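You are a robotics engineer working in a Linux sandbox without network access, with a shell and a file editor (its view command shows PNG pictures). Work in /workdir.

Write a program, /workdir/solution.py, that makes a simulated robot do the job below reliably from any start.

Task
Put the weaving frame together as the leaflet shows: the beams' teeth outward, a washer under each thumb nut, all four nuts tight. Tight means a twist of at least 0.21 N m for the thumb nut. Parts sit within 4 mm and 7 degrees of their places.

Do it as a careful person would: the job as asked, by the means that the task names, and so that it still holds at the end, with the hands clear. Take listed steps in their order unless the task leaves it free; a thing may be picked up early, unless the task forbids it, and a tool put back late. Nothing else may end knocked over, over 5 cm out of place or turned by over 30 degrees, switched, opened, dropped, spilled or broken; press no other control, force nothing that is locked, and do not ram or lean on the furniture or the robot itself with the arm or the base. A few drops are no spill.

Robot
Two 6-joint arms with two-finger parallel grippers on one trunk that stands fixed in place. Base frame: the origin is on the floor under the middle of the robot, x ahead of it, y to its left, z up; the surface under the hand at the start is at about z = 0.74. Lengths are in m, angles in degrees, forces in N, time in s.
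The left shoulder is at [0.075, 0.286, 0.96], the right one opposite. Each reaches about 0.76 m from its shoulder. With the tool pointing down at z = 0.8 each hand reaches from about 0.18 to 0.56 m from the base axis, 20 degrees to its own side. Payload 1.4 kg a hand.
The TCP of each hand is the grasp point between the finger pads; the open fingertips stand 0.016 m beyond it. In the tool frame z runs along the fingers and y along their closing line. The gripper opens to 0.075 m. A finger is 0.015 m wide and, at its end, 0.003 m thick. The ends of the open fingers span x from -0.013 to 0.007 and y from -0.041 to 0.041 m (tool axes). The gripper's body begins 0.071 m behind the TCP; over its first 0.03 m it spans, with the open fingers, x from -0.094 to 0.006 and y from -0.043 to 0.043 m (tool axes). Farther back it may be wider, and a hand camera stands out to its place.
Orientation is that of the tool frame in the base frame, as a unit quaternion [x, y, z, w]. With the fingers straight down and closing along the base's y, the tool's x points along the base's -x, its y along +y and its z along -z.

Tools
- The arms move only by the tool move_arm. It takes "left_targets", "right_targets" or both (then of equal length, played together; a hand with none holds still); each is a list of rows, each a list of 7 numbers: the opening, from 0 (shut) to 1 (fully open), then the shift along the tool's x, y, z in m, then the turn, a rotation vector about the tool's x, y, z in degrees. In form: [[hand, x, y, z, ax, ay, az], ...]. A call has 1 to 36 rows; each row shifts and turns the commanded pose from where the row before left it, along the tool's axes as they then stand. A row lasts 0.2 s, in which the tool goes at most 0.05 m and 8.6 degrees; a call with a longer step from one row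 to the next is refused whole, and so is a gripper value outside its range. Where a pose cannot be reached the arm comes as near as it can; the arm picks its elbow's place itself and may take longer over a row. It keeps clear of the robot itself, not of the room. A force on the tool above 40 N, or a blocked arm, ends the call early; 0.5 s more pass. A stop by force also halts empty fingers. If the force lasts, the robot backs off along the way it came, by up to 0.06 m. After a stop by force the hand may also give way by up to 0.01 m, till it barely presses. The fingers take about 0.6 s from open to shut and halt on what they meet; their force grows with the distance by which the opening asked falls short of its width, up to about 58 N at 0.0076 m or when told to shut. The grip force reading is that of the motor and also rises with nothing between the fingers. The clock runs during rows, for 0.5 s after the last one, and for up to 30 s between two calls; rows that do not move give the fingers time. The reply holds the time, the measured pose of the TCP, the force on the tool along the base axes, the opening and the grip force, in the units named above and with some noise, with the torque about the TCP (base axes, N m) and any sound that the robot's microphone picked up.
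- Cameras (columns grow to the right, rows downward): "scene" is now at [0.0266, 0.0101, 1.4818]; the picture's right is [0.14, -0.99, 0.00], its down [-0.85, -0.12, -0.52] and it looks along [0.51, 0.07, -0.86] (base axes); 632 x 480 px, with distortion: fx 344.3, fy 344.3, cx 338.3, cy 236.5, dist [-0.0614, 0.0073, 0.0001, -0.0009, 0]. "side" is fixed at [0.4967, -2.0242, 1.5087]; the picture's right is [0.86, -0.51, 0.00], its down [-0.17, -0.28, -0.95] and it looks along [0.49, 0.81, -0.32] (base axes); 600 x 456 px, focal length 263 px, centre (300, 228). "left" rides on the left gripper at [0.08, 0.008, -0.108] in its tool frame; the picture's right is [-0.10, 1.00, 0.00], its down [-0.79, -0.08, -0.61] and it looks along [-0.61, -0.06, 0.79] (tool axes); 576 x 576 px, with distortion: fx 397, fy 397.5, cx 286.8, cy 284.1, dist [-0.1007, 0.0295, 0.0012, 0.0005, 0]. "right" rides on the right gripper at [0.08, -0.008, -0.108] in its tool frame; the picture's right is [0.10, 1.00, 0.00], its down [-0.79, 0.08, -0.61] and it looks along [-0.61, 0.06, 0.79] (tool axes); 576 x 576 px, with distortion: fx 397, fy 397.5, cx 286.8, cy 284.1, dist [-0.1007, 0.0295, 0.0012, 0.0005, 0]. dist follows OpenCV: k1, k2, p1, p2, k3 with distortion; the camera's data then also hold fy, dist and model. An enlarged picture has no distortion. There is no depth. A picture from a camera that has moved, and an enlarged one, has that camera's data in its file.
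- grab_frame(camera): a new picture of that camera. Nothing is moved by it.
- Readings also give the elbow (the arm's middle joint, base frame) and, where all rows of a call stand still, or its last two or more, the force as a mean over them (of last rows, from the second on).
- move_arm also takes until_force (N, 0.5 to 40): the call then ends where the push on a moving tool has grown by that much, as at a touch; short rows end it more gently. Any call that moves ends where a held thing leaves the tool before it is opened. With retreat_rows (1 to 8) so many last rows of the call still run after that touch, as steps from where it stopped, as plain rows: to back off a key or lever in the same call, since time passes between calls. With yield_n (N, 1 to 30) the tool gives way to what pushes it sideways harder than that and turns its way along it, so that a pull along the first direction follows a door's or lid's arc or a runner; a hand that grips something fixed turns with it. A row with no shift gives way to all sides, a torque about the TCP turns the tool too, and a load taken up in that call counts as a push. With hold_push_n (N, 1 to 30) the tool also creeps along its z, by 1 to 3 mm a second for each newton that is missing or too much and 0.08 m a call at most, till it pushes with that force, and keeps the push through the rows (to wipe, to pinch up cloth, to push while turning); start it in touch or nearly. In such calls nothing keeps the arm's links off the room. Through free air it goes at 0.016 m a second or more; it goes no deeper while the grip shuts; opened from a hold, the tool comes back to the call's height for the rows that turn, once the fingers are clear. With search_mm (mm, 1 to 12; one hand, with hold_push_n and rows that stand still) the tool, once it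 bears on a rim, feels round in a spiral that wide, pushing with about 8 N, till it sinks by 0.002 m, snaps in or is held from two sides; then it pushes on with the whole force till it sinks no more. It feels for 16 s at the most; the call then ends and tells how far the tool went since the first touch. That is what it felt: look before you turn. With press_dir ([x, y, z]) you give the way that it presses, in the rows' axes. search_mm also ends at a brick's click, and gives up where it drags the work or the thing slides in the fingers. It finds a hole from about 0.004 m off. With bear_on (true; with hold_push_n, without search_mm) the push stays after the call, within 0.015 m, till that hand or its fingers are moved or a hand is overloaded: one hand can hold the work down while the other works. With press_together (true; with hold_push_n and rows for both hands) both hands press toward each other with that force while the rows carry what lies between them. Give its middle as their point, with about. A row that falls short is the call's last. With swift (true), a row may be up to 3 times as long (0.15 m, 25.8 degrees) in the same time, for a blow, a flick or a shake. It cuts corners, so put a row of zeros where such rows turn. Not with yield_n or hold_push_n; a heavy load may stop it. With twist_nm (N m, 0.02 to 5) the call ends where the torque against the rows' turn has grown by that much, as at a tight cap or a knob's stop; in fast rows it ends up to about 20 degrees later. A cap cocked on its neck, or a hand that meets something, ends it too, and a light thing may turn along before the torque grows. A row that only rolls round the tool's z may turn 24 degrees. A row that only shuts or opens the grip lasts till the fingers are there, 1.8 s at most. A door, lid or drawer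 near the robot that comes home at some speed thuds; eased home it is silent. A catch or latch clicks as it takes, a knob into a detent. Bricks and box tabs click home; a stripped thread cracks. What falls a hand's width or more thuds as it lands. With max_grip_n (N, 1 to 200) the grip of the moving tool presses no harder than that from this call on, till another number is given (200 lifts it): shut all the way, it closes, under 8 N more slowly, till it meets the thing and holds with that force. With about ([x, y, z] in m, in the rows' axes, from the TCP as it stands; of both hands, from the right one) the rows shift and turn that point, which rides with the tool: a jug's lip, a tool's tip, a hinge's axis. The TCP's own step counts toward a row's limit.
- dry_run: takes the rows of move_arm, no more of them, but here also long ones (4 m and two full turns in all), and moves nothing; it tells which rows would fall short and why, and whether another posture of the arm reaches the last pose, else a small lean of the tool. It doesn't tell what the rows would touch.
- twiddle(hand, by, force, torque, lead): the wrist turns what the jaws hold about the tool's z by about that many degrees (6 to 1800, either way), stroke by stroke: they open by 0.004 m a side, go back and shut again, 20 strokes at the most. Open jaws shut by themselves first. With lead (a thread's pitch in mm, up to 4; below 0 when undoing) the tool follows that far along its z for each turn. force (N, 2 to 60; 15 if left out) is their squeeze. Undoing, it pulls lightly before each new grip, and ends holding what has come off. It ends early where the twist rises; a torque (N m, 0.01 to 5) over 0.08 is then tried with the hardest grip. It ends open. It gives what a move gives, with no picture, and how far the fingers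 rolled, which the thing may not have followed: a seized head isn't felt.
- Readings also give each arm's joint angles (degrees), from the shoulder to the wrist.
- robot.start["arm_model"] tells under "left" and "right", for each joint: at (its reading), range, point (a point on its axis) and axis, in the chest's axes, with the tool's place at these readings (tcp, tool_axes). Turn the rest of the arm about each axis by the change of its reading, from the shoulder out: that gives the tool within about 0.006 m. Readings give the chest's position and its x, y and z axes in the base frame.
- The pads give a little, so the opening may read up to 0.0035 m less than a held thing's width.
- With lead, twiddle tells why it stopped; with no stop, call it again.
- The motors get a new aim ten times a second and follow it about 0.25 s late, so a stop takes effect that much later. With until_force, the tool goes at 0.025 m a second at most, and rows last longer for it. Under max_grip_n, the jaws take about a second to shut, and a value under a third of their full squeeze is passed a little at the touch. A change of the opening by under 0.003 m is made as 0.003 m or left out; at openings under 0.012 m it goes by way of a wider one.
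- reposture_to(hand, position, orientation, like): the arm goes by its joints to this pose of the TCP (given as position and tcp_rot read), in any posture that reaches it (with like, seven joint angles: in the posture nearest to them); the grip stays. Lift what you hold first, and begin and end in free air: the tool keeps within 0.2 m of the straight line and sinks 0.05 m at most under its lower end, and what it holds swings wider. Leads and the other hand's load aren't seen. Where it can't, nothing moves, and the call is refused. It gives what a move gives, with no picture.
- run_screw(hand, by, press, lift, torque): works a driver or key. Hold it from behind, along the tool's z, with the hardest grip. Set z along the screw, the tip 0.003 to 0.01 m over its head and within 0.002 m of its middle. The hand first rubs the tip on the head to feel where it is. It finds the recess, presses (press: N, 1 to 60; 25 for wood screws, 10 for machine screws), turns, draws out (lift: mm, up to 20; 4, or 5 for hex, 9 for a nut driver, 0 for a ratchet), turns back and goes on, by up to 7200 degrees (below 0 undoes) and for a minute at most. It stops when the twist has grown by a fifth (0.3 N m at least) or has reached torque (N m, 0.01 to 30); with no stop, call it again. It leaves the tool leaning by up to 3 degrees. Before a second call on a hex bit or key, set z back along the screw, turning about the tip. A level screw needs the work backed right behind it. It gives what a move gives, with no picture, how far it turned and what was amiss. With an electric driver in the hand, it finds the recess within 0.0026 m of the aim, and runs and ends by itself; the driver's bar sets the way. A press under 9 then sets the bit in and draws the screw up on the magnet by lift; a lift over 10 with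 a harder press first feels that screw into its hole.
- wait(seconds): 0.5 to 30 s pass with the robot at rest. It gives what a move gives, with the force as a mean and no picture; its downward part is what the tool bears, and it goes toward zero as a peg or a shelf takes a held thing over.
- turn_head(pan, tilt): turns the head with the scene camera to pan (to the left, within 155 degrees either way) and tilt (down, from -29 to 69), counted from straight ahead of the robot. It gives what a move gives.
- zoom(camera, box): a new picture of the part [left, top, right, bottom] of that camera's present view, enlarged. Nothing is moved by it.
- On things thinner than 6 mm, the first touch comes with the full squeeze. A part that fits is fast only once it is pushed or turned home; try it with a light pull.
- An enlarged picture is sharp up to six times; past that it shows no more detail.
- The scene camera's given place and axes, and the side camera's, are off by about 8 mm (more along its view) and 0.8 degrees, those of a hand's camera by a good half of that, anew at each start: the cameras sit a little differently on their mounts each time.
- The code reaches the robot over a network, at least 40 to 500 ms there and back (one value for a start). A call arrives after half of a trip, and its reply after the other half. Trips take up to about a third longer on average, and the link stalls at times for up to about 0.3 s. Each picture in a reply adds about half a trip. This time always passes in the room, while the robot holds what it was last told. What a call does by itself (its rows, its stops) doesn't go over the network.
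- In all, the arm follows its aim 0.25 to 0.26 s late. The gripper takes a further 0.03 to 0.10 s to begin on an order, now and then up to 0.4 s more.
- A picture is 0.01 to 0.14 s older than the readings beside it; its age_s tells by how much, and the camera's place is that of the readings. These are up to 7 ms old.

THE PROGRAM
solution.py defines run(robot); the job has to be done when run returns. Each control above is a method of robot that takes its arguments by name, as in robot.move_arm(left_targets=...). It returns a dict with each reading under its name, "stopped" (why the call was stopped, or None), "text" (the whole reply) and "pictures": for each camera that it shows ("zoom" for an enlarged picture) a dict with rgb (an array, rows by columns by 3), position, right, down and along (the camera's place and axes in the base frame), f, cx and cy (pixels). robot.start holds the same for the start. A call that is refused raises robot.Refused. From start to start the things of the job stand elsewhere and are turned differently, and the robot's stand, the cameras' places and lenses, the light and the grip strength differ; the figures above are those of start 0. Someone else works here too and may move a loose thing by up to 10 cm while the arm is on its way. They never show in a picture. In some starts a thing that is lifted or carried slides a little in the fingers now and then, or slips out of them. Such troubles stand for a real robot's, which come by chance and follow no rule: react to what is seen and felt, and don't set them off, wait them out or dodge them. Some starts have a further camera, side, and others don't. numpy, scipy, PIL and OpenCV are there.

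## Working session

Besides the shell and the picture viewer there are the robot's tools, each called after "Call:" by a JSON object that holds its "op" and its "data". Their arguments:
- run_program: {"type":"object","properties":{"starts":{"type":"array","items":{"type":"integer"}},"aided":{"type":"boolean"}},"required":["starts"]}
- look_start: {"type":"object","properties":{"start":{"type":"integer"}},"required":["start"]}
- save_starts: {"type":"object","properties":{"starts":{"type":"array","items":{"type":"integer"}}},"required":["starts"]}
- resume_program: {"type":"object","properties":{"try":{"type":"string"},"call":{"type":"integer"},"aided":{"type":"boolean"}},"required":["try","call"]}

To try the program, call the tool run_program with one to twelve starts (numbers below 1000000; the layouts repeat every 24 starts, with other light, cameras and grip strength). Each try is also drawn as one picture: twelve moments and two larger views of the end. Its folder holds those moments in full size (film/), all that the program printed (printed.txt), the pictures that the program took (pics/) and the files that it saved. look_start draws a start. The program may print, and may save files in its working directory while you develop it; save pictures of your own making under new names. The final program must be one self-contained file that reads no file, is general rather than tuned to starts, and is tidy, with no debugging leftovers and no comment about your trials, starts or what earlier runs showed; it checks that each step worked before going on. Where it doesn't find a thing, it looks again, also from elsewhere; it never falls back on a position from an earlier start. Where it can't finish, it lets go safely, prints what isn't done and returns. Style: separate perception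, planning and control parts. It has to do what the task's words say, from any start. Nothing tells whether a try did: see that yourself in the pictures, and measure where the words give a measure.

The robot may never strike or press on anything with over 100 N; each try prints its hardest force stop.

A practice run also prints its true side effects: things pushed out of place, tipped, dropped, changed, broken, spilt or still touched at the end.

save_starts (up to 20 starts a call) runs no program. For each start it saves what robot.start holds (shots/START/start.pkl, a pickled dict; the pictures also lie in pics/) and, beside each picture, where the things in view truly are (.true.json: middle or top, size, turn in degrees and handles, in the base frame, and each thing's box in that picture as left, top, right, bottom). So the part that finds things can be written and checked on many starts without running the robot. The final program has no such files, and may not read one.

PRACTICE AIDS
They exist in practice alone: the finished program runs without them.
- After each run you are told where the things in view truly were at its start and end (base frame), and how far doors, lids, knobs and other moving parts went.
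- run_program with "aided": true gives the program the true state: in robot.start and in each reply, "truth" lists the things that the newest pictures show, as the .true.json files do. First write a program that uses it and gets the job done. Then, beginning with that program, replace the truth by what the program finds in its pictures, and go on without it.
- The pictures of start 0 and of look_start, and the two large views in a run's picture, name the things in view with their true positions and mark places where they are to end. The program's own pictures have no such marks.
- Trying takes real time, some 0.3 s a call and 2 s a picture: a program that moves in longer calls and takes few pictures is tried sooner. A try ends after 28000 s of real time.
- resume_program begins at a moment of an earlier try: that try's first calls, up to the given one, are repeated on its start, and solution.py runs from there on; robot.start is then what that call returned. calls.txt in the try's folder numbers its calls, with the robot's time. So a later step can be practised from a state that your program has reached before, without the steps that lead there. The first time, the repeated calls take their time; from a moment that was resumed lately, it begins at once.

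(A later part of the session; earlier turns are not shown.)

```bash
cd /workdir; cat src/50_planning.py src/60_control.py
```

```text
# ======================================================================================
# Planning: grasps, stopovers for regrasping, and paths
# ======================================================================================
SPARE = 5 * MM   # between each open finger and a part


@functools.lru_cache(maxsize=None)
def hand_points(opening_mm):
    """Points all over the hand, in the tool frame: those of the fingers' ends, and the rest."""
    def cover(solid, spacing):
        axes = [np.linspace(a, b, int((b - a) / spacing) + 2) for a, b in zip(solid.corners.min(0), solid.corners.max(0))]
        grid = np.stack(np.meshgrid(*axes), -1).reshape(-1, 3)
        return grid[np.abs(solid.distance(grid) + spacing / 2) <= spacing / 2 + 1e-6]

    solids = gripper_shape(opening_mm).solids
    ends = [(a + (b - a) * share) for solid in solids[:2] for tip, neck in [solid.corners.reshape(2, 4, 3)]
            for side in (0, 1) for across in np.linspace(0, 1, 5) for share in (0, 0.08, 0.17, 0.28, 0.42, 0.6, 0.8)
            for a, b in [[face[side] + (face[side + 2] - face[side]) * across for face in (tip, neck)]]]
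    camera = [(82 + x, y, -113 + z) for x in (-15, 0, 15) for y in (-22, 0, 22) for z in (-15, 0, 15)]
    camera += [(x, 0, -108) for x in range(10, 70, 10)]
    rest = [cover(solid, 0.009) for solid in solids[2:4]] + [cover(solid, 0.018) for solid in solids[4:]]
    return np.array(ends), np.concatenate(rest + [s.corners for s in solids[2:]] + [np.array(camera) * MM])


def way_out(tool):
    """The direction in which a hand leaves a grasp: upward, between its fingers."""
    return unit(EZ - tool[:3, 1] * tool[2, 1])


class Move:
    """One carry: an arm takes a part with a grasp, to one of its places or else to a stopover."""

    def __init__(self, cost, arm, part, grasp, spin, place=None, stopover=None):
        self.cost, self.arm, self.part, self.place, self.stopover = cost, arm, part, place, stopover
        self.grasp, self.width = part.kind.spins[spin] @ part.kind.grasps[grasp], part.kind.widths[grasp]


class Slide:
    """One straight slide of a part over the top, with the fingertips hooked behind it; `hook` is in its frame."""
    OPENING = 12 * MM

    def __init__(self, arm, part, hook, shift):
        self.arm, self.part, self.hook, self.shift = arm, part, hook, shift


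def cost_of(move):
    return np.inf if move is None else move.cost


class Planner:
    """Plans for one part, among everything else on the bench."""
    REGRASP = 6.0   # the cost of a stopover

    def __init__(self, scene, arms, part, ignoring=(), adding=()):
        self.scene, self.arms, self.part, self.kind = scene, arms, part, part.kind
        self.others = [other for other in scene.loose() if other is not part and other not in ignoring]
        self.terrain = scene.terrain([part, *ignoring]).with_bodies(adding)
        self.tight, self.roomy, self.wide = (self.terrain.grown(m * MM) for m in (1.5, 4.5, 7.5))

    def costs(self, arm, tools, widths):
        """What each tool pose costs an arm: infinite if it is out of reach or the hand would hit something."""
        widths = np.broadcast_to(widths, len(tools))
        lean = np.degrees(np.arccos(np.clip(-tools[:, 2, 2], -1, 1)))
        slant = np.degrees(np.arcsin(np.minimum(np.abs(tools[:, 2, 1]), 1)))
        costs = np.where((lean < 57) & (slant < 36), (lean / 28) ** 2 + (slant / 16) ** 2, np.inf)
        live = np.flatnonzero(np.isfinite(costs))
        above = tools[live]
        above[:, 2, 3] += 0.06
        margin = np.minimum(arm.calibration.margin(tools[live]), arm.calibration.margin(above) + 2)
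        costs[live] += np.interp(margin, (2, 6, 16), (8, 2, 0), left=np.inf)
        for miss in arm.misses:
            alike = np.einsum("nij,ij->n", tools[:, :3, :3], miss[:3, :3]) > 2.98
            costs += 2.0 * (alike & (np.linalg.norm(tools[:, :3, 3] - miss[:3, 3], axis=1) < 0.06))
        for width in np.unique(widths):
            live = np.flatnonzero(np.isfinite(costs) & (widths == width))
            ends, rest = hand_points(round((width + 2 * SPARE) / MM))
            ends = placed(tools[live], np.r_[ends, hand_points(round(width / MM))[0]])
            fits = self.tight.clearance(ends) > 0.3 * MM
            costs[live] += np.where(fits, 1.5 * (self.roomy.clearance(ends) < 0.3 * MM), np.inf)
            live = live[fits]
            room = self.wide.clearance(placed(tools[live], rest))
            sight = placed(tools[live], np.linspace((0.015, 0, -0.008), arm.mount[:3, 3], 24))
            costs[live] += np.where(room > 3 * MM, np.maximum(1 - room / 0.012, 0), np.inf)
            costs[live] += 2.0 * (self.terrain.clearance(sight) < 0)
        return costs

    def options(self, poses):
        """For the part at each pose: the cost of each grasp for each arm (pose, arm, grasp), and its best spin."""
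        kind = self.kind
        tools = np.array(poses)[:, None, None] @ kind.spins[:, None] @ kind.grasps
        widths = np.broadcast_to(kind.widths, tools.shape[:3]).ravel()
        costs = np.stack([self.costs(arm, tools.reshape(-1, 4, 4), widths).reshape(tools.shape[:3])
                          for arm in self.arms], 1)
        return costs.min(2) + kind.costs, costs.argmin(2)

    def covered(self):
        """Whether something lies over the part."""
        inner = self.terrain.grown(-Terrain.CELL)
        return any((inner.heights[tuple(cells.T)] > top + 2 * MM).sum() > 3
                   for cells, _, top in Terrain.columns(self.kind.shape, self.part.pose)
                   if len(cells) and top.max() > self.part.middle[2])

    def stopovers(self, near, count=9):
        """Poses in which the part can lie free on the board, near a point, and a cost for each."""
        flat = (np.abs(self.terrain.heights - BOARD_TOP) < 0.3 * MM).astype(np.uint8)
        free = cv2.distanceTransform((self.terrain.heights < BOARD_TOP + MM).astype(np.uint8), cv2.DIST_L2, 3) * Terrain.CELL
        inland = cv2.distanceTransform(flat, cv2.DIST_L2, 3) * Terrain.CELL
        cells = np.argwhere((inland > 0.02) & (free > 0.026))[::23]
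        spots = cells * Terrain.CELL + Terrain.CORNER
        penalty = 2 * np.maximum(1 - np.minimum(free, inland + 0.015)[tuple(cells.T)] / 0.05, 0)
        penalty += 3 * np.linalg.norm(spots - near, axis=1)
        chosen = []
        for i in np.argsort(penalty):
            if len(chosen) < count and all(np.linalg.norm(spots[i] - spots[j]) > 0.05 for j in chosen):
                chosen.append(i)
        poses, costs = [], []
        for rest in self.kind.rests[:3]:
            for yaw in self.kind.headings(rest, 30):
                pose = self.scene.board.pose @ turn(EZ, yaw) @ rest
                pose = shifted(pose, np.r_[(0.4, 0) - apply(pose, self.kind.shape.centre)[:2], 0])
                under = Terrain.underside(self.kind.shape, pose)[::3]
                for i in chosen:
                    shift = np.r_[spots[i] - (0.4, 0), 0]
                    on_board = self.terrain.height(under + shift) > BOARD_TOP - MM
                    if self.wide.height(under + shift).max() < BOARD_TOP + MM and on_board.mean() > 0.9:
                        poses.append(shifted(pose, shift))
                        costs.append(penalty[i] + 1.0 * (rest is not self.kind.rests[0]))
        return poses, np.array(costs)

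    def place_free(self, place):
        """Whether no loose part lies in the way of a place."""
        goal = self.scene.place_pose(self.kind, place)
        return Terrain().with_bodies(self.others).clearance(Terrain.underside(self.kind.shape, goal)) > 0

    def to_place(self, places):
        """The first move of the cheapest way to one of these places, or None."""
        places = [place for place in places if self.place_free(place)]
        if not places or self.covered():
            return None
        (start,), (spins,) = self.options([self.part.pose])
        goals = self.options([self.scene.place_pose(self.kind, place) @ at(z=self.kind.drop / 3 / MM) for place in places])[0]

        def move(totals, **where):
            index, arm, grasp = np.unravel_index(totals.argmin(), totals.shape)
            where = {name: choices[index] for name, choices in where.items()}
            return Move(totals.min(), self.arms[arm], self.part, grasp, spins[arm, grasp], **where)

        best = move(start + goals, place=places)
        if best.cost > self.REGRASP + 1 and np.isfinite(start).any():
            poses, extra = self.stopovers((self.scene.base.middle[0] - 0.08, 0.0))
            if poses:
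                stops = self.options(poses)[0].astype(np.float32)
                onward = (stops + goals.min(0)).min((1, 2)) + extra + self.REGRASP
                second = (stops + onward[:, None, None]).min(0)
                onward = np.minimum(onward, (stops + second).min((1, 2)) + extra + self.REGRASP)
                best = min(best, move(start + stops + onward[:, None, None], stopover=poses), key=lambda m: m.cost)
        return best if np.isfinite(best.cost) else None

    def aside(self, spots):
        """The cheapest move that takes the part away from some spots and from the frame, or None."""
        poses, extra = self.stopovers(self.part.middle[:2] - (0.12, 0), 16)
        if self.covered() or not poses:
            return None
        middles = placed(np.array(poses), self.kind.shape.centre[None])[:, 0]
        distances = np.linalg.norm(middles[:, None] - np.r_[spots, [self.part.middle]], axis=2).min(1)
        outside = (np.abs(apply(inverse(self.scene.base.pose), middles)[:, :2]) - (0.088, 0.13)).max(1)
        extra = extra + np.where(distances > 0.05, 0.3 / distances, np.inf) + 50 * np.maximum(0.07 - outside, 0)
        (start,), (spins,) = self.options([self.part.pose])
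        totals = start + self.options(poses)[0] + extra[:, None, None]
        index, arm, grasp = np.unravel_index(totals.argmin(), totals.shape)
        move = Move(totals.min(), self.arms[arm], self.part, grasp, spins[arm, grasp], stopover=poses[index])
        return move if np.isfinite(move.cost) else None

    def sliding(self):
        """The first leg of a slide toward where the part can be taken, or None.

        A part swivels before the fingertips, so it may pass where it seems a little too wide.
        """
        part, cell = self.part, 0.01
        shifts = level_grid(np.eye(4), 20 * cell, 20 * cell, cell)
        swept = Terrain.underside(self.kind.shape, part.pose)[::5] + shifts[:, :, None]
        drops = self.terrain.grown(-6 * MM).clearance(swept)
        effort = 0.25 + 1.0 * (self.terrain.clearance(swept) < -2 * MM) + 0.3 * (self.wide.clearance(swept) < -2 * MM)
        effort[(drops < -3 * MM) | (shifts[..., 0] + part.middle[0] < self.scene.board.pose[0, 3] - 0.13)] = np.inf
        taking, tried = np.full(effort.shape, np.inf), np.isfinite(effort) & (np.indices(effort.shape) % 2 == 0).all(0)
        ends = [shifted(part.pose, shift - EZ * max(drop, 0)) for shift, drop in zip(shifts[tried], drops[tried])]
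        taking[tried] = 2 * self.options(ends)[0].min((1, 2)) if ends else np.inf
        if not part.level and not np.isfinite(taking).any():   # it may tip over on the way to any free spot
            taking[effort < 0.3] = 0
        left = taking
        for _ in range(50):
            left = np.minimum(taking, minimum_filter(left, 3) + effort)
        legs = []
        for end in np.argwhere(np.isfinite(left)):
            length = np.linalg.norm(end - 20)
            if 1.5 < length < 13:
                passed = np.round(np.linspace((20, 20), end, 2 * int(length))[2:]).astype(int)
                legs.append((left[tuple(end)] + 0.7 * length * effort[tuple(passed.T)].mean(), shifts[tuple(end)]))
        best = (np.inf, None)
        for total, shift in sorted(legs, key=lambda leg: leg[0])[:0 if self.covered() else 120:3]:
            if total < best[0] - 3:
                tools, widths = self.hooks(unit(shift)), Slide.OPENING - 2 * SPARE
                for arm in self.arms:
                    costs = total + 3 * np.abs(tools[:, :3, 1] @ unit(shift)) + np.max(
                        [self.costs(arm, frame(shift * share) @ tools, widths) for share in (0, 0.33, 0.67, 1)], 0)
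                    if costs.min() < best[0]:
                        best = (costs.min(), Slide(arm, part, inverse(part.pose) @ tools[costs.argmin()], shift))
        return best[1]

    def hooks(self, direction):
        """Tool poses with the fingertips just behind the part, for a slide in some direction."""
        part, ends = self.part, hand_points(round(Slide.OPENING / MM))[0]
        tools = np.concatenate([spin @ turn(EX, slant) @ touches(LEANS[2:])
                                for spin in about(EZ, 15) for slant in (-24, -12, 0, 12, 24)])
        height = 0.75 * part.middle[2] + 0.25 * apply(part.pose, self.kind.shape.corners)[:, 2].max()
        tools[:, :3, 3] += np.r_[part.middle[:2], height] - EZ * placed(tools, ends)[..., 2].min(1)[:, None]
        outline, touching = Terrain().with_bodies([part]).grown(3 * MM), np.arange(len(tools))
        while len(touching := touching[outline.clearance(placed(tools[touching], ends)) < -0.1 * MM]):
            tools[touching, :3, 3] -= direction * 1.5 * MM
        return tools

    def setting_down(self, arm, goals, width):
        """For the part as it sits in a hand: the cheapest of the poses that look like one of the goals, or None."""
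        poses = (np.array(goals)[:, None] @ self.kind.spins).reshape(-1, 4, 4)
        tools = poses @ inverse(arm.load.local)
        tools[:, 2, 3] += 1.5 * MM + self.kind.drop
        costs = self.costs(arm, tools, width)
        return poses[costs.argmin()] if np.isfinite(costs.min()) else None


def next_move(scene, arms, kind):
    """The next carry toward filling a kind's places, if need be one that clears the way; None if there is none.

    Far places come first: a hand leans over the near ones to reach them.
    """
    places = scene.vacant(kind)
    places = [place for place in places if kind.places[place][0, 3] > max(kind.places[p][0, 3] for p in places) - MM]

    def cheapest(parts, ignoring=()):
        moves = [Planner(scene, arms, part, ignoring).to_place(places) for part in parts]
        return min(filter(None, moves), key=cost_of, default=None)

    best = cheapest(scene.loose(kind))
    ideal = cheapest(scene.loose(kind), scene.loose()) if cost_of(best) > Planner.REGRASP else best
    if cost_of(ideal) + Planner.REGRASP >= cost_of(best):
        return best
    spots = np.array([ideal.part.middle] + [scene.place_pose(kind, place)[:3, 3] for place in places])
    distances = {other: other.kind.shape.distance(apply(inverse(other.pose), spots)).min() for other in scene.loose()}
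    near = sorted((other for other in distances if other is not ideal.part and distances[other] < 0.16), key=distances.get)
    gains = {other: cost_of(cheapest([ideal.part], [other])) for other in near}
    for other in sorted(near, key=lambda other: round(min(gains[other], 99))):
        move = Planner(scene, arms, other).aside(spots) if best is None or gains[other] + Planner.REGRASP < best.cost else None
        if move:
            return move
    return best


def first_of(moves):
    return next(filter(None, moves), None)


def fetching(scene, arms, parts):
    """A slide that brings one of some parts, which no hand can take where it lies, toward where it can."""
    planners = (Planner(scene, arms, part) for part in parts)
    return first_of(planner.sliding() for planner in planners if not np.isfinite(planner.options([planner.part.pose])[0]).any())


def making_room(scene, arms):
    """A move for a loose block or nut that lies where the beams and nuts are going to shut it in, or None."""
    coming = [Body(kind, scene.place_pose(kind, place)) for kind in (BEAM, NUT) for place in scene.vacant(kind)]
    spots = np.array([body.middle for body in coming])
    for part in scene.loose(BLOCK) + scene.loose(NUT):
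        if np.linalg.norm(spots - part.middle, axis=1).min() < 0.085:
            now = Planner(scene, arms, part)
            before, after = (planner.options([part.pose])[0].min() for planner in (now, Planner(scene, arms, part, (), coming)))
            if after > min(before + 3, 99) and (move := now.aside(spots) or now.sliding()):
                return move
    return None


def room_between(arm, tools, partner_tools):
    """For each of an arm's tool poses, how far it stays from the other arm in all the poses of that one."""
    spheres = np.array([(0, 0, 0, 28), (-18, 0, -30, 38), (-45, 0, -82, 66), (40, 0, -108, 28), (82, 0, -113, 33),
                        (-44, 0, -150, 52)]) * MM

    def centres(arm, tools):
        joints = arm.linkage.solve(tools)[1]
        forearm = [joints[:, 2] + (joints[:, 3] - joints[:, 2]) * share for share in (0, 0.33, 0.67, 1)]
        return np.concatenate([placed(tools, spheres[:, :3]), np.stack(forearm + [joints[:, 4]], 1)], 1)

    radii = np.r_[spheres[:, 3], [0.055] * 5]
    apart = np.linalg.norm(centres(arm, tools)[:, None, :, None] - centres(arm.partner, partner_tools)[:, None], axis=-1)
    return (apart - radii - radii[:, None]).min((1, 2, 3))


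class Turning:
    """How a nut is run down: one arm turns it in strokes, while the other one presses on the base."""
    SPOTS = [(x, y, 36) for x in (-45, 0, 45) for y in (-110, 110)] + [(x, y, 20) for x in (-75, 75) for y in (-65, 0, 70)]

    def __init__(self, scene, arms, nut):
        planner, stud = Planner(scene, arms, nut), scene.place_pose(NUT, nut.place)
        headings = np.array(about(EZ, 15))
        grasps = headings @ NUT.grasps[:len(LEANS), None]
        holds = np.concatenate([at(*spot) @ spin @ touches((0, 15, 30, 42)) for spot in self.SPOTS for spin in headings[::2]])
        levers = np.linalg.norm(holds[:, :2, 3] - NUT.places[nut.place][:2, 3], axis=1)
        self.cost = np.inf
        for arm in arms:
            tools, presses = stud @ grasps, scene.base.pose @ at(z=3) @ holds
            costs = planner.costs(arm, tools.reshape(-1, 4, 4), NUT.widths[0])
            holding = planner.costs(arm.partner, presses, 0.0) + (0.15 / levers) ** 2
            usable = np.flatnonzero(np.isfinite(holding) & (levers > 0.07))
            strokes = []
            for span, slowness in ((120, 0), (90, 0.5), (60, 1.5), (30, 5)):
                covered = (np.arange(len(headings))[:, None] - np.arange(span // 15 + 1)) % len(headings)
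                worst = costs.reshape(tools.shape[:2])[:, covered].max(2) + slowness
                strokes += [(worst[lean, first], span, lean, covered[first]) for lean, first in np.argwhere(np.isfinite(worst))]
            for cost, span, lean, covered in sorted(strokes, key=lambda stroke: stroke[0])[:12 if len(usable) else 0]:
                room = room_between(arm.partner, presses[usable], tools[lean, covered])
                totals = cost + holding[usable] + np.where(room > 0.02, np.maximum(0.07 - room, 0) / 0.015, np.inf)
                if totals.min() < self.cost:
                    self.cost, self.arm, self.span = totals.min(), arm, span
                    self.grasp, self.hold = grasps[lean, covered[0]], holds[usable[totals.argmin()]]


def path(arm, goal, terrain):
    """True tool poses that lead an arm to a goal, as low as the terrain allows; None if there is no way."""
    linkage, start = arm.linkage, arm.pose
    points = np.concatenate(hand_points(round(arm.grip / MM)))
    if arm.load is not None:
        points = np.r_[points, apply(inverse(start), Terrain.underside(arm.load.kind.shape, arm.load.pose)[::7])]
    first, last = linkage.angles(start), linkage.angles(goal)
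    drawn_in = [np.r_[angles[0], 10, 100, 68, 0, angles[5]] for angles in (first, (first + last) / 2, last)]
    for widened, vias in itertools.product(map(terrain.grown, (0.012, 0.006)), ([], drawn_in[1:2], drawn_in[::2])):
        poses = [start]
        for a, b in itertools.pairwise([first, *vias, last]):
            steps = int(np.abs(b - a).max() / 3.5) + 1
            poses += [linkage.pose(a + (b - a) * (i + 1) / steps) for i in range(steps)]
        poses = np.array(poses)
        lift = np.maximum(0.012 - widened.clearance(placed(poses, points)), 0)
        reach = np.arange(len(poses))
        poses[:, 2, 3] += np.array([lift[np.abs(reach - i) <= 3].max() for i in reach])
        room, margin = room_between(arm, poses, arm.partner.pose[None]), arm.calibration.margin(poses)
        if lift.max() < 0.13 and margin.min() > min(0, margin[0] - 1) and room.min() > min(0.01, room[0] - 0.005):
            return [poses[0], *poses, poses[-1], goal]
    return None
# ======================================================================================
# Control: the arms
# ======================================================================================
FULL_OPENING = 0.075


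class Arm:
    """One arm. Its poses are true ones; the calibration turns them into what the robot is told."""

    def __init__(self, robot, side):
        self.robot, self.side, start = robot, side, robot.start
        self.linkage = Linkage(start["arm_model"][side], np.array(start["chest position"], float))
        self.calibration = Calibration(self.linkage)
        self.grip = FULL_OPENING   # the opening that is asked for
        self.load = self.view = self.partner = None
        self.misses = []           # poses at which something has gone wrong
        self.note(start)
        self.aim = self.reading    # the reading that the present command gives on average
        self.lens = Picture(start["pictures"][side])
        self.mount = inverse(self.reading) @ self.lens.read_pose

    def note(self, reply):
        position, quaternion = reply[f"{self.side}_position"], reply[f"{self.side}_tcp_rot"]
        self.reading = frame(position, Rotation.from_quat(quaternion).as_matrix())
        self.opening, self.stopped = reply[f"{self.side}_opening"], reply["stopped"]
        self.twist = reply[f"{self.side}_wrist_torque"][2]
        self.calibration.follow(self.reading)
        self.bend = np.zeros(6)   # by which a touch is seen to hold the tool off its calibrated pose

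    @property
    def pose(self):
        return nudged(self.calibration.estimate()[0], self.bend)

    @property
    def shape(self):
        return gripper_shape(round(self.opening / MM * 2) / 2)

    def rows(self, poses, step, degrees):
        """Moves the aim on through true poses; returns the rows for that, none longer than the step and turn."""
        rows = []
        for reading in self.calibration.readings_for(poses):
            distance, angle = gap(self.aim, reading)
            count = int(max(distance / step, angle / degrees)) + 1
            for a, b in itertools.pairwise(between(self.aim, reading, i / count) for i in range(count + 1)):
                change = inverse(a) @ b
                turning = np.degrees(rot_vector(change[:3, :3]))
                rows.append([self.grip / FULL_OPENING, *change[:3, 3].tolist(), *turning.tolist()])
            self.aim = reading
        return rows

    def grip_row(self, opening):
        self.grip = min(opening, FULL_OPENING)
        return [self.grip / FULL_OPENING, 0, 0, 0, 0, 0, 0]

    def play(self, rows, trust, **options):
        """The joints come to rest a little off at random, so only a share of a miss is trusted to recur."""
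        for first in range(0, len(rows), 36):
            reply = self.robot.move_arm(**{f"{self.side}_targets": rows[first:first + 36]}, **options)
            self.note(reply)
            if self.stopped:   # which sets the commands of both arms to where they are
                self.partner.note(reply)
                self.aim, self.partner.aim = self.reading, self.partner.reading
                return
        self.aim = between(self.aim, self.reading, trust)

    def follow(self, poses, step=0.03, degrees=7.5, trust=0.55, **options):
        self.play(self.rows(poses, step, degrees), trust, **options)

    def glide(self, goal, within=None, step=0.012, **options):
        """Moves straight to a pose; with `within`, it then corrects itself until the readings are that near."""
        self.follow([goal], step, **options)
        for _ in range(0 if within is None or self.stopped else 6):
            distance, angle = gap(self.pose, goal)
            if distance < within and angle < 0.6:
                break
            self.follow([goal], trust=0.35)

    def press(self, goal, step=0.002, **options):
        """Moves toward a pose that a touch may keep it from."""
        self.follow([goal], step, trust=0, **options)

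    def travel(self, goal, terrain):
        poses = path(self, goal, terrain)
        if poses is None:
            raise Setback(f"the {self.side} hand has no free way")
        self.follow(poses, trust=0.8)
        if self.stopped or gap(self.pose, goal)[0] > 0.015:
            raise Setback(f"the {self.side} hand did not get there ({self.stopped})")

    def set_grip(self, opening, force=None):
        if force is None:
            self.play([self.grip_row(opening)], 0)
        else:
            self.play([self.grip_row(opening)] * 2, 0, max_grip_n=force)
```

```bash
cd /workdir; cat src/65_handling.py src/67_screwing.py src/70_job.py
```

```text
# ======================================================================================
# Control: taking, setting down and seating parts
# ======================================================================================
class Hands:
    """Carries out moves, checking each stage by eye."""
    GRIP = 45       # N
    SINK = 2 * MM   # by which the fingertips feel for what a washer lies on, so as to get its whole edge

    def __init__(self, scene, arms, eyes):
        self.scene, self.arms, self.eyes = scene, arms, eyes

    def park(self, arm):
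        """Swings an arm out to its side, clear of the other arm and of the scene camera's view."""
        side = 1 if arm.side == "left" else -1
        goal = frame((0.12, 0.51 * side, 1.0), turn(EZ, 60 * side)[:3, :3] @ DOWN)
        if gap(arm.pose, goal)[0] > 0.04:
            arm.travel(goal, self.scene.terrain())

    def bring(self, arm, goal):
        """Takes one arm to a pose, with the other one out of its way."""
        self.park(arm.partner)
        arm.travel(goal, self.scene.terrain())

    def calibrate(self, arm):
        """Finds where an arm's camera sits and how the arm errs, from a few views of the board."""
        side = 1 if arm.side == "left" else -1
        views = ((-70, 200, 130, 0, 0), (-60, 110, 110, 25, -30), (-20, 250, 115, 15, 35), (-90, 170, 100, -10, -50),
                 (-30, 160, 105, 30, 0))   # x, y, z (mm, board frame), lean and yaw (degrees)
        arm.calibration = Calibration(arm.linkage)
        arm.calibration.follow(arm.reading)
        arm.grip = FULL_OPENING
        for attempt in range(3):
            shots = []
            for x, y, z, lean, yaw in views:
                spot = apply(self.scene.board.pose, np.array([x - 15 * attempt, y * side, z]) * MM)
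                bearing = heading(spot - arm.linkage.swivel)
                lean += 25 * (np.linalg.norm((spot - arm.linkage.swivel)[:2]) > 0.42 and lean < 15)
                axes = turn(EZ, bearing) @ turn(EY, -lean) @ turn(EZ, yaw * side - bearing / 2)
                self.bring(arm, frame(spot, axes[:3, :3] @ DOWN))
                shots.append((arm.reading, Picture(self.eyes.picture(arm.side))))
            mount = finger_mount([picture for _, picture in shots], arm.mount)
            if mount is not None:
                arm.mount = mount
                for reading, picture in shots:
                    arm.calibration.follow(reading)
                    self.eyes.go_over(arm, picture)
                return
        raise Setback(f"the {arm.side} hand's fingertips do not show")

    def carry(self, move):
        if isinstance(move, Slide):
            self.slide(move)
        elif self.take(move):
            if move.place is None:
                self.set_down(move.arm, [move.stopover], move.width)
            else:
                self.seat(move.arm, move.place, move.width)

    def come_over(self, arm, part, local, rise):
        """Brings a hand over a part and looks; returns whether that lies as it was planned for."""
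        planned = part.pose
        self.bring(arm, shifted(planned @ local, rise))
        mark = self.eyes.look(arm, part)
        if mark < (LIKELY if part.level else SURE):
            if not self.eyes.find_again(arm, part) and mark < STILL_THERE:
                raise Setback(f"a {part.kind.name} is not where it was")
            part.local = part.kind.nearest(part.pose, planned, flats=part.kind is NUT)
        distance, angle = gap(planned @ local, part.pose @ local)
        return distance < 5 * MM and angle < 6 and not self.scene.seat(part)

    def slide(self, move):
        arm, part = move.arm, move.part
        arm.grip = Slide.OPENING
        if not self.come_over(arm, part, move.hook, EZ * 0.035):
            return
        behind = part.pose @ move.hook
        arm.glide(shifted(behind, EZ * 0.012), 1.5 * MM)
        arm.glide(behind, step=0.004)
        arm.press(shifted(behind, move.shift + unit(move.shift) * 4 * MM), 0.005, until_force=18)
        part.put(shifted(part.pose, (arm.pose - behind)[:3, 3] * [1, 1, 0]))
        arm.follow([shifted(arm.pose, EZ * rise - unit(move.shift) * 4 * MM) for rise in (3 * MM, 0.04)], 0.008)
        self.eyes.look(arm)
        if not self.eyes.find_again(arm, part):
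            raise Setback(f"the {part.kind.name} has not come along")

    def take(self, move):
        """Takes up a part; returns False if it turns out to lie so that the move has to be planned anew."""
        arm, part = move.arm, move.part
        planned = part.pose @ move.grasp
        out = way_out(planned)
        top = apply(part.pose, part.kind.shape.corners)[:, 2].max()
        ends = apply(planned, hand_points(round(move.width / MM))[0])
        rise = max(top - ends[:, 2].min(), 0) + 4 * MM
        sink = self.SINK * (part.kind is WASHER and self.scene.terrain([part]).clearance(ends) < self.SINK)
        arm.grip = min(move.width + 2 * SPARE, FULL_OPENING)
        if not self.come_over(arm, part, move.grasp, out * (rise + 0.025)):
            return False
        arm.glide(shifted(part.pose @ move.grasp, out * rise), 2 * MM)
        if self.eyes.look(arm, part) < (FAINT if part.kind is BAR else STILL_THERE):
            raise Setback(f"the {part.kind.name} has gone from under the hand")
        for _ in range(4):
            arm.glide(shifted(part.pose @ move.grasp, EZ * sink), 0.9 * MM + sink / 4, 0.006)
            if sink:
                arm.press(shifted(part.pose @ move.grasp, -EZ * sink))
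            self.eyes.look(arm, part, pressing=sink > 0)
            if gap(arm.pose, shifted(part.pose @ move.grasp, -EZ * sink * 0.7))[0] < 1.8 * MM:
                break
        before = inverse(arm.pose) @ part.pose
        arm.set_grip(0, self.GRIP)
        if not -4.5 * MM < arm.opening - move.width < 2.5 * MM:
            raise Setback(f"the fingers did not close on the {part.kind.name} as they should")
        squared = turned_about(before, np.zeros(3), aligning((before @ move.grasp)[:3, 1], EY))
        part.carrier, part.local = arm, shifted(squared, -EY * (squared @ move.grasp)[1, 3])
        part.spread, part.place, arm.load = spread_of(0.5 if part.level else 1.5, 1.5 if part.level else 4), None, part
        arm.glide(shifted(arm.pose, out * (part.kind.entries[0] + 8 * MM)), step=0.008)
        self.check_load(arm, glance=True)
        return True

    def check_load(self, arm, pressing=False, glance=False):
        """Looks at the part in a hand and at what is under it.

        A washer hardly shows against a shadow, or tipped on its stud: there the fingers' opening has to vouch for it.
        """
        part = arm.load
        least = 0 if part.kind is WASHER and (pressing or glance) else FAINT
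        if arm.opening < 0.6 * part.kind.widths.min() or self.eyes.look(arm, part, pressing) < least:
            raise Setback(f"the {part.kind.name} is not in the fingers as it was")

    def hover(self, arm, goals, width, height):
        """Brings a held part over the best of some goals, anew if it has slid; returns the pose that it is to take."""
        part = arm.load
        for _ in range(3):
            planned, goal = part.local, Planner(self.scene, self.arms, part).setting_down(arm, goals, width)
            if goal is None:
                break
            self.bring(arm, shifted(goal, EZ * height) @ inverse(planned))
            self.check_load(arm)
            distance, angle = gap(planned, part.local)
            if distance < 5 * MM and angle < 10:
                return goal
        raise Setback(f"the {part.kind.name} cannot be set down as it is held")

    def touching_down(self, arm, goal):
        """The tool pose that brings a held part to a goal, or as near above it as the fingertips allow."""
        tool = goal @ inverse(arm.load.local)
        room = self.scene.terrain().clearance(apply(tool, hand_points(round(arm.opening / MM))[0]))
        return shifted(tool, EZ * np.clip(-room, 0, arm.load.kind.drop))

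    def set_down(self, arm, stopovers, width):
        part = arm.load
        goal = self.hover(arm, stopovers, width, 0.02)
        arm.glide(shifted(self.touching_down(arm, goal), EZ * 4 * MM))
        self.check_load(arm)
        arm.press(shifted(self.touching_down(arm, goal), -EZ * 0.5 * MM))
        self.let_go(arm, width)
        part.put(goal)
        part.level, part.spread = True, lying_spread(1.5, 3)
        self.withdraw(arm, part)

    def let_go(self, arm, width):
        arm.load.set_loose()
        arm.load = None
        arm.set_grip(width + 2 * SPARE)

    def withdraw(self, arm, part):
        """Lifts the open fingers off a part; returns the part's mark as it is seen then."""
        top = apply(part.pose, part.kind.shape.corners)[:, 2].max()
        rise = max(top - apply(arm.pose, hand_points(round(arm.opening / MM))[0])[:, 2].min(), 0) + 0.012
        arm.glide(shifted(arm.pose, way_out(arm.pose) * rise), step=0.01)
        return self.eyes.look(arm, part)

    def enter(self, arm, local, entry):
        """Lowers a held part past the height at which it can catch on something; `local` is its place on the base.

        If it stops on the rim, it is led round in widening circles under light pressure until it drops in.
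        """
        base, part = self.scene.base, arm.load

        def tool_at(height, aside=0.0):
            return shifted(base.pose @ local, EZ * height + aside) @ inverse(part.local)

        for _ in range(3):
            for _ in range(4):
                arm.glide(tool_at(entry + 3 * MM), step=0.006)
                self.check_load(arm)
                sideways, _, angle = offset_from(part.kind, part.pose, base.pose @ local)
                if sideways < 0.9 * MM and angle < 1.5:
                    break
            aim, rim = np.zeros(3), entry
            for radius in (0, 3 * MM, 4.5 * MM, 6 * MM):
                circle = [tool_at(rim - 3.5 * MM, aim + turn(EZ, bearing)[:3, 0] * radius) for bearing in range(0, 480, 40)]
                arm.follow(circle * (radius > 0) + [tool_at(entry - 5.5 * MM, aim)], max(radius * 0.7, MM), trust=0)
                self.check_load(arm, pressing=True)
                heights = offset_from(part.kind, part.pose, base.pose @ local)[1]
                if heights.max() < entry - 2.8 * MM:
                    return
                aim = np.clip(aim - 0.7 * (part.pose - base.pose @ local)[:3, 3] * [1, 1, 0], -4 * MM, 4 * MM)
                rim = np.clip(heights.mean(), entry, entry + 4 * MM)
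        raise Setback(f"the {part.kind.name} does not go on")

    def seat(self, arm, place, width):
        """Lowers a held part onto its studs or into its socket."""
        scene, part = self.scene, arm.load
        kind = part.kind
        local = inverse(scene.base.pose) @ self.hover(arm, [scene.place_pose(kind, place)], width, kind.entries[0] + 0.02)
        for entry in kind.entries:
            self.enter(arm, local, entry)
        local = shifted(local, EZ * kind.thread)
        arm.press(self.touching_down(arm, scene.base.pose @ local), 0.003)
        self.check_load(arm, pressing=True)
        self.let_go(arm, width)
        part.put(scene.base.pose @ local)
        part.level, part.spread = False, spread_of(1.2, math.degrees(1.2 * MM / kind.shape.radius))
        if self.withdraw(arm, part) < (FAINT if kind is BAR else STILL_THERE) or not scene.seat(part):
            raise Setback(f"the {kind.name} does not sit in its place")

    def put_away(self, arm):
        """Sets a hand's load down on a free spot, without counting on how it sits in the fingers."""
        part = arm.load
        arm.glide(shifted(arm.pose, EZ * 0.04), step=0.006)
        planner = Planner(self.scene, self.arms, part)
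        spots = planner.stopovers(part.middle[:2])[0]
        goal = planner.setting_down(arm, spots, arm.opening) if spots else None
        if goal is not None:
            with contextlib.suppress(Setback):
                self.bring(arm, shifted(goal, EZ * 0.025) @ inverse(part.local))
        lowest = np.r_[Terrain.underside(part.kind.shape, part.pose), apply(arm.pose, hand_points(0)[0])]
        arm.press(shifted(arm.pose, -EZ * (planner.terrain.clearance(lowest) - MM)), 0.003)

    def clear(self):
        """Empties both hands, lifts them off whatever they touch, and parks them."""
        for arm in self.arms:
            if arm.load is not None:
                if arm.opening > 0.6 * arm.load.kind.widths.min():
                    self.put_away(arm)
                self.let_go(arm, arm.opening)
            elif 3 * MM < arm.opening > arm.grip:
                arm.set_grip(arm.opening + 2 * SPARE)
            if arm.pose[2, 3] < BOARD_TOP + 0.08:
                arm.glide(shifted(arm.pose, way_out(arm.pose) * 0.045), step=0.008)
        for arm in sorted(self.arms, key=lambda arm: -arm.linkage.angles(arm.pose)[0] * np.sign(arm.linkage.swivel[1])):
            self.park(arm)

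    def search(self):
        """Looks over the bench with the hands' cameras, until no part is missing."""
        scene = self.scene
        for y, x in itertools.product((-380, -230, -80, 80, 230, 380, -500, 500), (70, -70)):
            if not any(scene.missing(kind) for kind in STEPS):
                return
            spot = apply(scene.board.pose, np.array([x, y, 0]) * MM)
            arm = min(self.arms, key=lambda arm: np.linalg.norm(spot - arm.linkage.swivel))
            out = (spot - arm.linkage.swivel) * [1, 1, 0]
            axes = turn(EZ, heading(out)) @ turn(EY, -np.interp(np.linalg.norm(out), (0.35, 0.65), (-10, 25)))
            spot = arm.linkage.swivel * [1, 1, 0] + unit(out) * min(np.linalg.norm(out) - 0.06, 0.5) + EZ * (BOARD_TOP + 0.13)
            with contextlib.suppress(Setback):
                self.bring(arm, frame(spot, axes[:3, :3] @ DOWN))
                self.eyes.look(arm)
                self.eyes.find_parts(self.eyes.finder(arm))
# ======================================================================================
# Control: screwing the nuts down
# ======================================================================================
class Screwing:
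    """Runs one nut down its stud and tightens it, with the other hand holding the base."""
    TWIST = 0.36       # N m, on top of what is read while the nut runs freely
    STIFFNESS = 0.025  # N m per degree, once it is seated
    PITCH = 1 * MM
    MOST_TURNS = 14
    LEANING = 8 * MM   # how far the holding hand aims below the base's top
    OPEN, SHUT = NUT.widths[0] + 9 * MM, NUT.widths[0] - 5 * MM

    def __init__(self, hands, nut):
        self.hands, self.scene, self.eyes, self.nut = hands, hands.scene, hands.eyes, nut
        self.plan = Turning(self.scene, hands.arms, nut)
        if not np.isfinite(self.plan.cost):
            raise Setback("a nut cannot be reached for turning")
        self.arm, self.helper = self.plan.arm, self.plan.arm.partner
        self.height = nut.local[2, 3] - NUT.places[nut.place][2, 3]
        self.turned = 0.0

    def run(self):
        self.hold_base()
        self.approach()
        self.run_down()
        self.tighten()
        self.arm.glide(self.tool_at(self.angle(), 0.012))
        self.measure()
        self.arm.glide(shifted(self.arm.pose, EZ * 0.02))
        self.helper.glide(shifted(self.helper.pose, EZ * 0.04))
        if self.height > 1.5 * MM:
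            raise Setback("a nut has stuck above its washer")
        self.nut.tight = True

    def tool_at(self, angle, lift=0.0):
        """The turning hand's pose at an angle of its stroke."""
        stud = self.scene.place_pose(NUT, self.nut.place)
        return shifted(stud @ turn(EZ, -angle) @ self.plan.grasp, EZ * (self.height + lift))

    def arc(self, start, end, degrees, lift=0.0):
        """The rows for a part of the stroke."""
        angles = np.linspace(start, end, int(abs(end - start) / degrees) + 2)[1:]
        return self.arm.rows([self.tool_at(angle, lift) for angle in angles], 0.03, degrees * 1.05)

    def angle(self):
        """How far along its stroke the turning hand is."""
        middle = self.plan.span / 2
        return middle + wrapped(heading(self.tool_at(middle)[:3, 1]) - heading(self.arm.pose[:3, 1]))

    def holding_pose(self, height):
        return shifted(self.scene.base.pose @ self.plan.hold, EZ * height)

    def hold_base(self):
        self.helper.grip = 0.0
        self.hands.bring(self.helper, self.holding_pose(0.035))
        self.eyes.look(self.helper, self.scene.base)
        self.helper.glide(self.holding_pose(5 * MM), 2 * MM)
        self.helper.press(self.holding_pose(-self.LEANING), 0.003)

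    def approach(self):
        self.arm.grip = self.OPEN
        self.arm.travel(self.tool_at(0, 0.03), self.scene.terrain())
        if not self.measure():
            self.nut.set_loose()
            raise Setback("the nut does not show on its stud")
        self.arm.glide(self.tool_at(0, 0.012), 2 * MM)
        self.arm.glide(self.tool_at(0), 1.5 * MM, 0.006)
        self.measure()

    def measure(self):
        """Looks how high the nut stands on its stud; returns whether it shows."""
        nut = self.nut
        nut.spread = spread_of((0.3, 0.3, 1), (0.5, 0.5, 6))
        if self.eyes.look(self.arm, nut) < STILL_THERE:
            return False
        seen = inverse(NUT.places[nut.place]) @ nut.local
        sight = apply(inverse(nut.pose), (self.arm.pose @ self.arm.mount)[:3, 3]) @ seen[:3, :3].T
        self.height = seen[2, 3] - sight[2] * (seen[:2, 3] @ sight[:2]) / (sight[:2] @ sight[:2])
        nut.local = NUT.places[nut.place] @ at(z=self.height / MM, yaw=heading(seen[:3, 0]))
        return True

    def count(self, degrees):
        """Takes note of a turn of the nut, after which its flats lie along the fingers."""
        self.turned += max(degrees, 30)
        if self.turned > self.MOST_TURNS * 360:
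            raise Setback("a nut does not come tight")
        self.height = max(self.height - degrees / 360 * self.PITCH, 0)
        flats = heading(self.plan.grasp[:3, 1]) - heading(NUT.grasps[0][:3, 1]) - self.angle()
        self.nut.local = NUT.places[self.nut.place] @ at(z=self.height / MM, yaw=flats)

    def go_back(self):
        """Brings the open fingers to the start of a stroke."""
        arm = self.arm
        if arm.stopped:
            self.helper.press(self.holding_pose(-self.LEANING), 0.004)
        if arm.grip < self.OPEN or self.angle() > 5:
            arm.play([arm.grip_row(self.OPEN)] + self.arc(self.angle(), 0, 24.1), 0.55, swift=True)
        if gap(arm.pose, self.tool_at(0))[0] > 2 * MM:
            arm.glide(self.tool_at(0), 2 * MM)

    def run_down(self):
        """Quick strokes, until the nut is about half a turn from its seat."""
        arm, span = self.arm, self.plan.span
        while (strokes := int(min((self.height / self.PITCH - 0.3) * 360, 600) // span)) > 0:
            self.go_back()
            rows = []
            for _ in range(strokes):
                rows += [arm.grip_row(self.SHUT)] + self.arc(0, span, 24.1, -0.7 * MM)
                rows += [arm.grip_row(self.OPEN)] + self.arc(span, 0, 24.1)
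            arm.play(rows, 0.55, swift=True, twist_nm=self.TWIST)
            if arm.stopped:
                arm.grip = self.SHUT
                return
            self.count(strokes * span)
            self.measure()

    def tighten(self):
        """Turns the nut on in steps and feels the twist after each, until that is high enough."""
        arm, span, twists = self.arm, self.plan.span, []
        missing, nearly = self.TWIST, 0
        while missing > 0 and nearly < 5:   # a weak grip slips over the nut's corners just short of the full twist
            self.go_back()
            arm.set_grip(0, 200)
            if not -4.5 * MM < arm.opening - NUT.widths[0] < 2.5 * MM:
                raise Setback("the fingers did not close on the nut")
            angle = 0.0
            while angle < span and missing > 0 and not arm.stopped:
                ahead = min(angle + np.clip(missing / self.STIFFNESS, 3, 15), span)
                arm.play(self.arc(angle, ahead, 8.1, -0.7 * MM), 0)
                twists.append(arm.twist)
                missing = self.TWIST + np.clip(np.median(twists[:7]), 0.03, 0.2) - arm.twist
                angle, nearly = ahead, nearly + (missing < 0.08)
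            self.count(angle)
        arm.set_grip(self.OPEN)
# ======================================================================================
# The job
# ======================================================================================
class Job:
    """Works through the leaflet's steps; after a setback it starts again from what it then sees."""
    MOST_SETBACKS = 16
    MOST_STALLS = 6    # setbacks in a row with nothing done between them
    MOST_MOVES = 12    # for one place

    def __init__(self, robot):
        self.robot, self.scene = robot, Scene()
        self.arms = [Arm(robot, side) for side in ("left", "right")]
        self.arms[0].partner, self.arms[1].partner = self.arms[::-1]
        self.eyes = Eyes(robot, self.scene)
        self.hands = Hands(self.scene, self.arms, self.eyes)
        self.calibrated = False

    def to_do(self):
        """What is left, in the leaflet's order: a kind for each vacant place, and each nut that is not tight."""
        left = []
        for kind in STEPS:
            left += [kind] * len(self.scene.vacant(kind))
            left += [nut for nut in self.scene.seated(NUT) if kind is NUT and not nut.tight]
        return left

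    def look_over(self):
        """Takes the hands out of the way and finds everything afresh."""
        self.hands.clear()
        if self.scene.board is None:
            self.eyes.find_board()
            self.calibrated = False
        self.eyes.survey()
        for arm in () if self.calibrated else self.arms:
            self.hands.calibrate(arm)
        self.calibrated = True

    def fill(self, kind):
        """Fills one of a kind's places."""
        scene, arms, vacant = self.scene, self.arms, self.scene.vacant(kind)
        if not scene.loose(kind):
            self.hands.search()
        for _ in range(self.MOST_MOVES):
            if scene.vacant(kind) != vacant:
                return
            move = (kind is BEAM and making_room(scene, arms) or next_move(scene, arms, kind)
                    or fetching(scene, arms, scene.loose(kind) + scene.loose()))
            if move is None:
                raise Setback(f"no {kind.name} can be taken to its place")
            self.hands.carry(move)
        raise Setback(f"no {kind.name} gets to its place")

    def work(self):
        """Goes on until a look over the finished frame shows nothing left to do."""
        stalls = 0
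        for _ in range(self.MOST_SETBACKS):
            try:
                self.look_over()
                if not self.to_do():
                    return
                while self.to_do():
                    step = self.to_do()[0]
                    if isinstance(step, Kind):
                        self.fill(step)
                    else:
                        Screwing(self.hands, step).run()
                    stalls = 0
            except (Setback, self.robot.Refused, ValueError, IndexError, cv2.error) as setback:
                print(f"Looking again: {setback}.")
                for arm in self.arms:
                    arm.misses.append(arm.pose)
                stalls += 1
                self.calibrated &= stalls != 3
                if stalls == self.MOST_STALLS:
                    return

    def report(self):
        left = [f"a {step.name} is not in its place" if isinstance(step, Kind) else "a nut is not tight"
                for step in self.to_do()]
        print("Not done: " + "; ".join(left) + "." if left else "The weaving frame is put together.")


def run(robot):
    job = Job(robot)
    try:
        job.work()
    finally:
        with contextlib.suppress(Setback, robot.Refused):
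            job.hands.clear()
        job.report()
```

```bash
cd /workdir; cat dev/mc.py; cat dev/build.sh; cat dev/all7; cat dev/resume.txt
```

```text
# mc.py FROM TO: whole jobs in the kinematic fake on random layouts
exec(open('/workdir/dev/t7.py').read().split("if __name__")[0])
POOL={k:[] for k in(BLOCK,NUT,BAR)}
for s in D:
    sc=scene_of(s)[0]
    for p in sc.loose():
        if p.kind in POOL and not(p.level and abs(p.pose[2,3]-BOARD_TOP-p.kind.rests[0][2,3])<.001): POOL[p.kind].append((inverse(sc.board.pose)@p.pose,p.level))
def random_scene(seed):
    g=np.random.default_rng(seed); sc=scene_of(g.choice(list(D)))[0]
    new=np.array([g.choice([.41,.46,.51,.51]),g.choice([.02,.07,.12,.17]),BOARD_TOP]); d=new-sc.board.pose[:3,3]
    for b in [sc.board,sc.base]+sc.parts: b.put(shifted(b.pose,d))
    h=sc.surroundings.heights; trunk=h>1.2; h=np.roll(np.where(trunk,BENCH_TOP,h),np.round(d[:2]/Terrain.CELL).astype(int),(0,1)); sc.surroundings=Terrain(np.where(trunk,1.3,h).astype(np.float32))
    sc.parts=[p for p in sc.parts if p.kind not in POOL]
    for k in (BAR,BLOCK,BLOCK,NUT,NUT,NUT,NUT):
        t=sc.terrain()
        for _ in range(500):
            if g.random()<{BAR:.08,BLOCK:.3,NUT:.05}[k]: T,level=POOL[k][g.integers(len(POOL[k]))]; T=sc.board.pose@T; pool=True
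            else:
                x,y=(g.uniform(-90,90),g.uniform(378,418)) if k is BAR else (g.uniform(-145,150 if k is BLOCK else 70),g.uniform(-418,-158))
                T,level,pool=sc.board.pose@at(x,y,0,g.uniform(0,360))@k.rests[0],True,False
            b=Body(k,T,level); u=Terrain.underside(k.shape,T)
            if t.clearance(u)>(-.005 if pool else -.0005) and all(np.linalg.norm(b.middle-p.middle)>(.055 if p.kind in POOL else .03) for p in sc.parts): break
        sc.parts.append(b)
    return sc
if __name__=='__main__':
  for seed in (range(int(sys.argv[1]),int(sys.argv[2])) if len(sys.argv)==3 else map(int,sys.argv[2:])):
    os.environ['ADV']='5' if seed%2 else ''
    sc=random_scene(seed); whole(f'{seed} {np.round(sc.board.pose[:2,3]*100).astype(int)}',sc)
#!/bin/bash
# build.sh [extra dev files]: joins src/*.py (and dev files) into solution.py
cd /workdir; python3 - "$@" <<'P'
import glob,sys
parts=[open(f).read().strip('\n') for f in sorted(glob.glob('src/*.py'))+sys.argv[1:]]
open('solution.py','w').write('\n\n\n'.join(parts)+'\n')
compile(open('solution.py').read(),'solution.py','exec')
P
#!/bin/bash
cd /workdir; export OMP_NUM_THREADS=1 OPENBLAS_NUM_THREADS=1; (python3 dev/t7.py 0 1 3 4 6 7 > /tmp/o1 2>&1 &  python3 dev/t7.py 8 10 26 29 33 35 > /tmp/o2 2>&1; wait); cat /tmp/o1 /tmp/o2 | sed -E 's/(be|wa|nu)[LR][0-9]+>[0-9]\([0-3]\) //g'
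/workdir/runs/024_start0/snap0392.pkl
```

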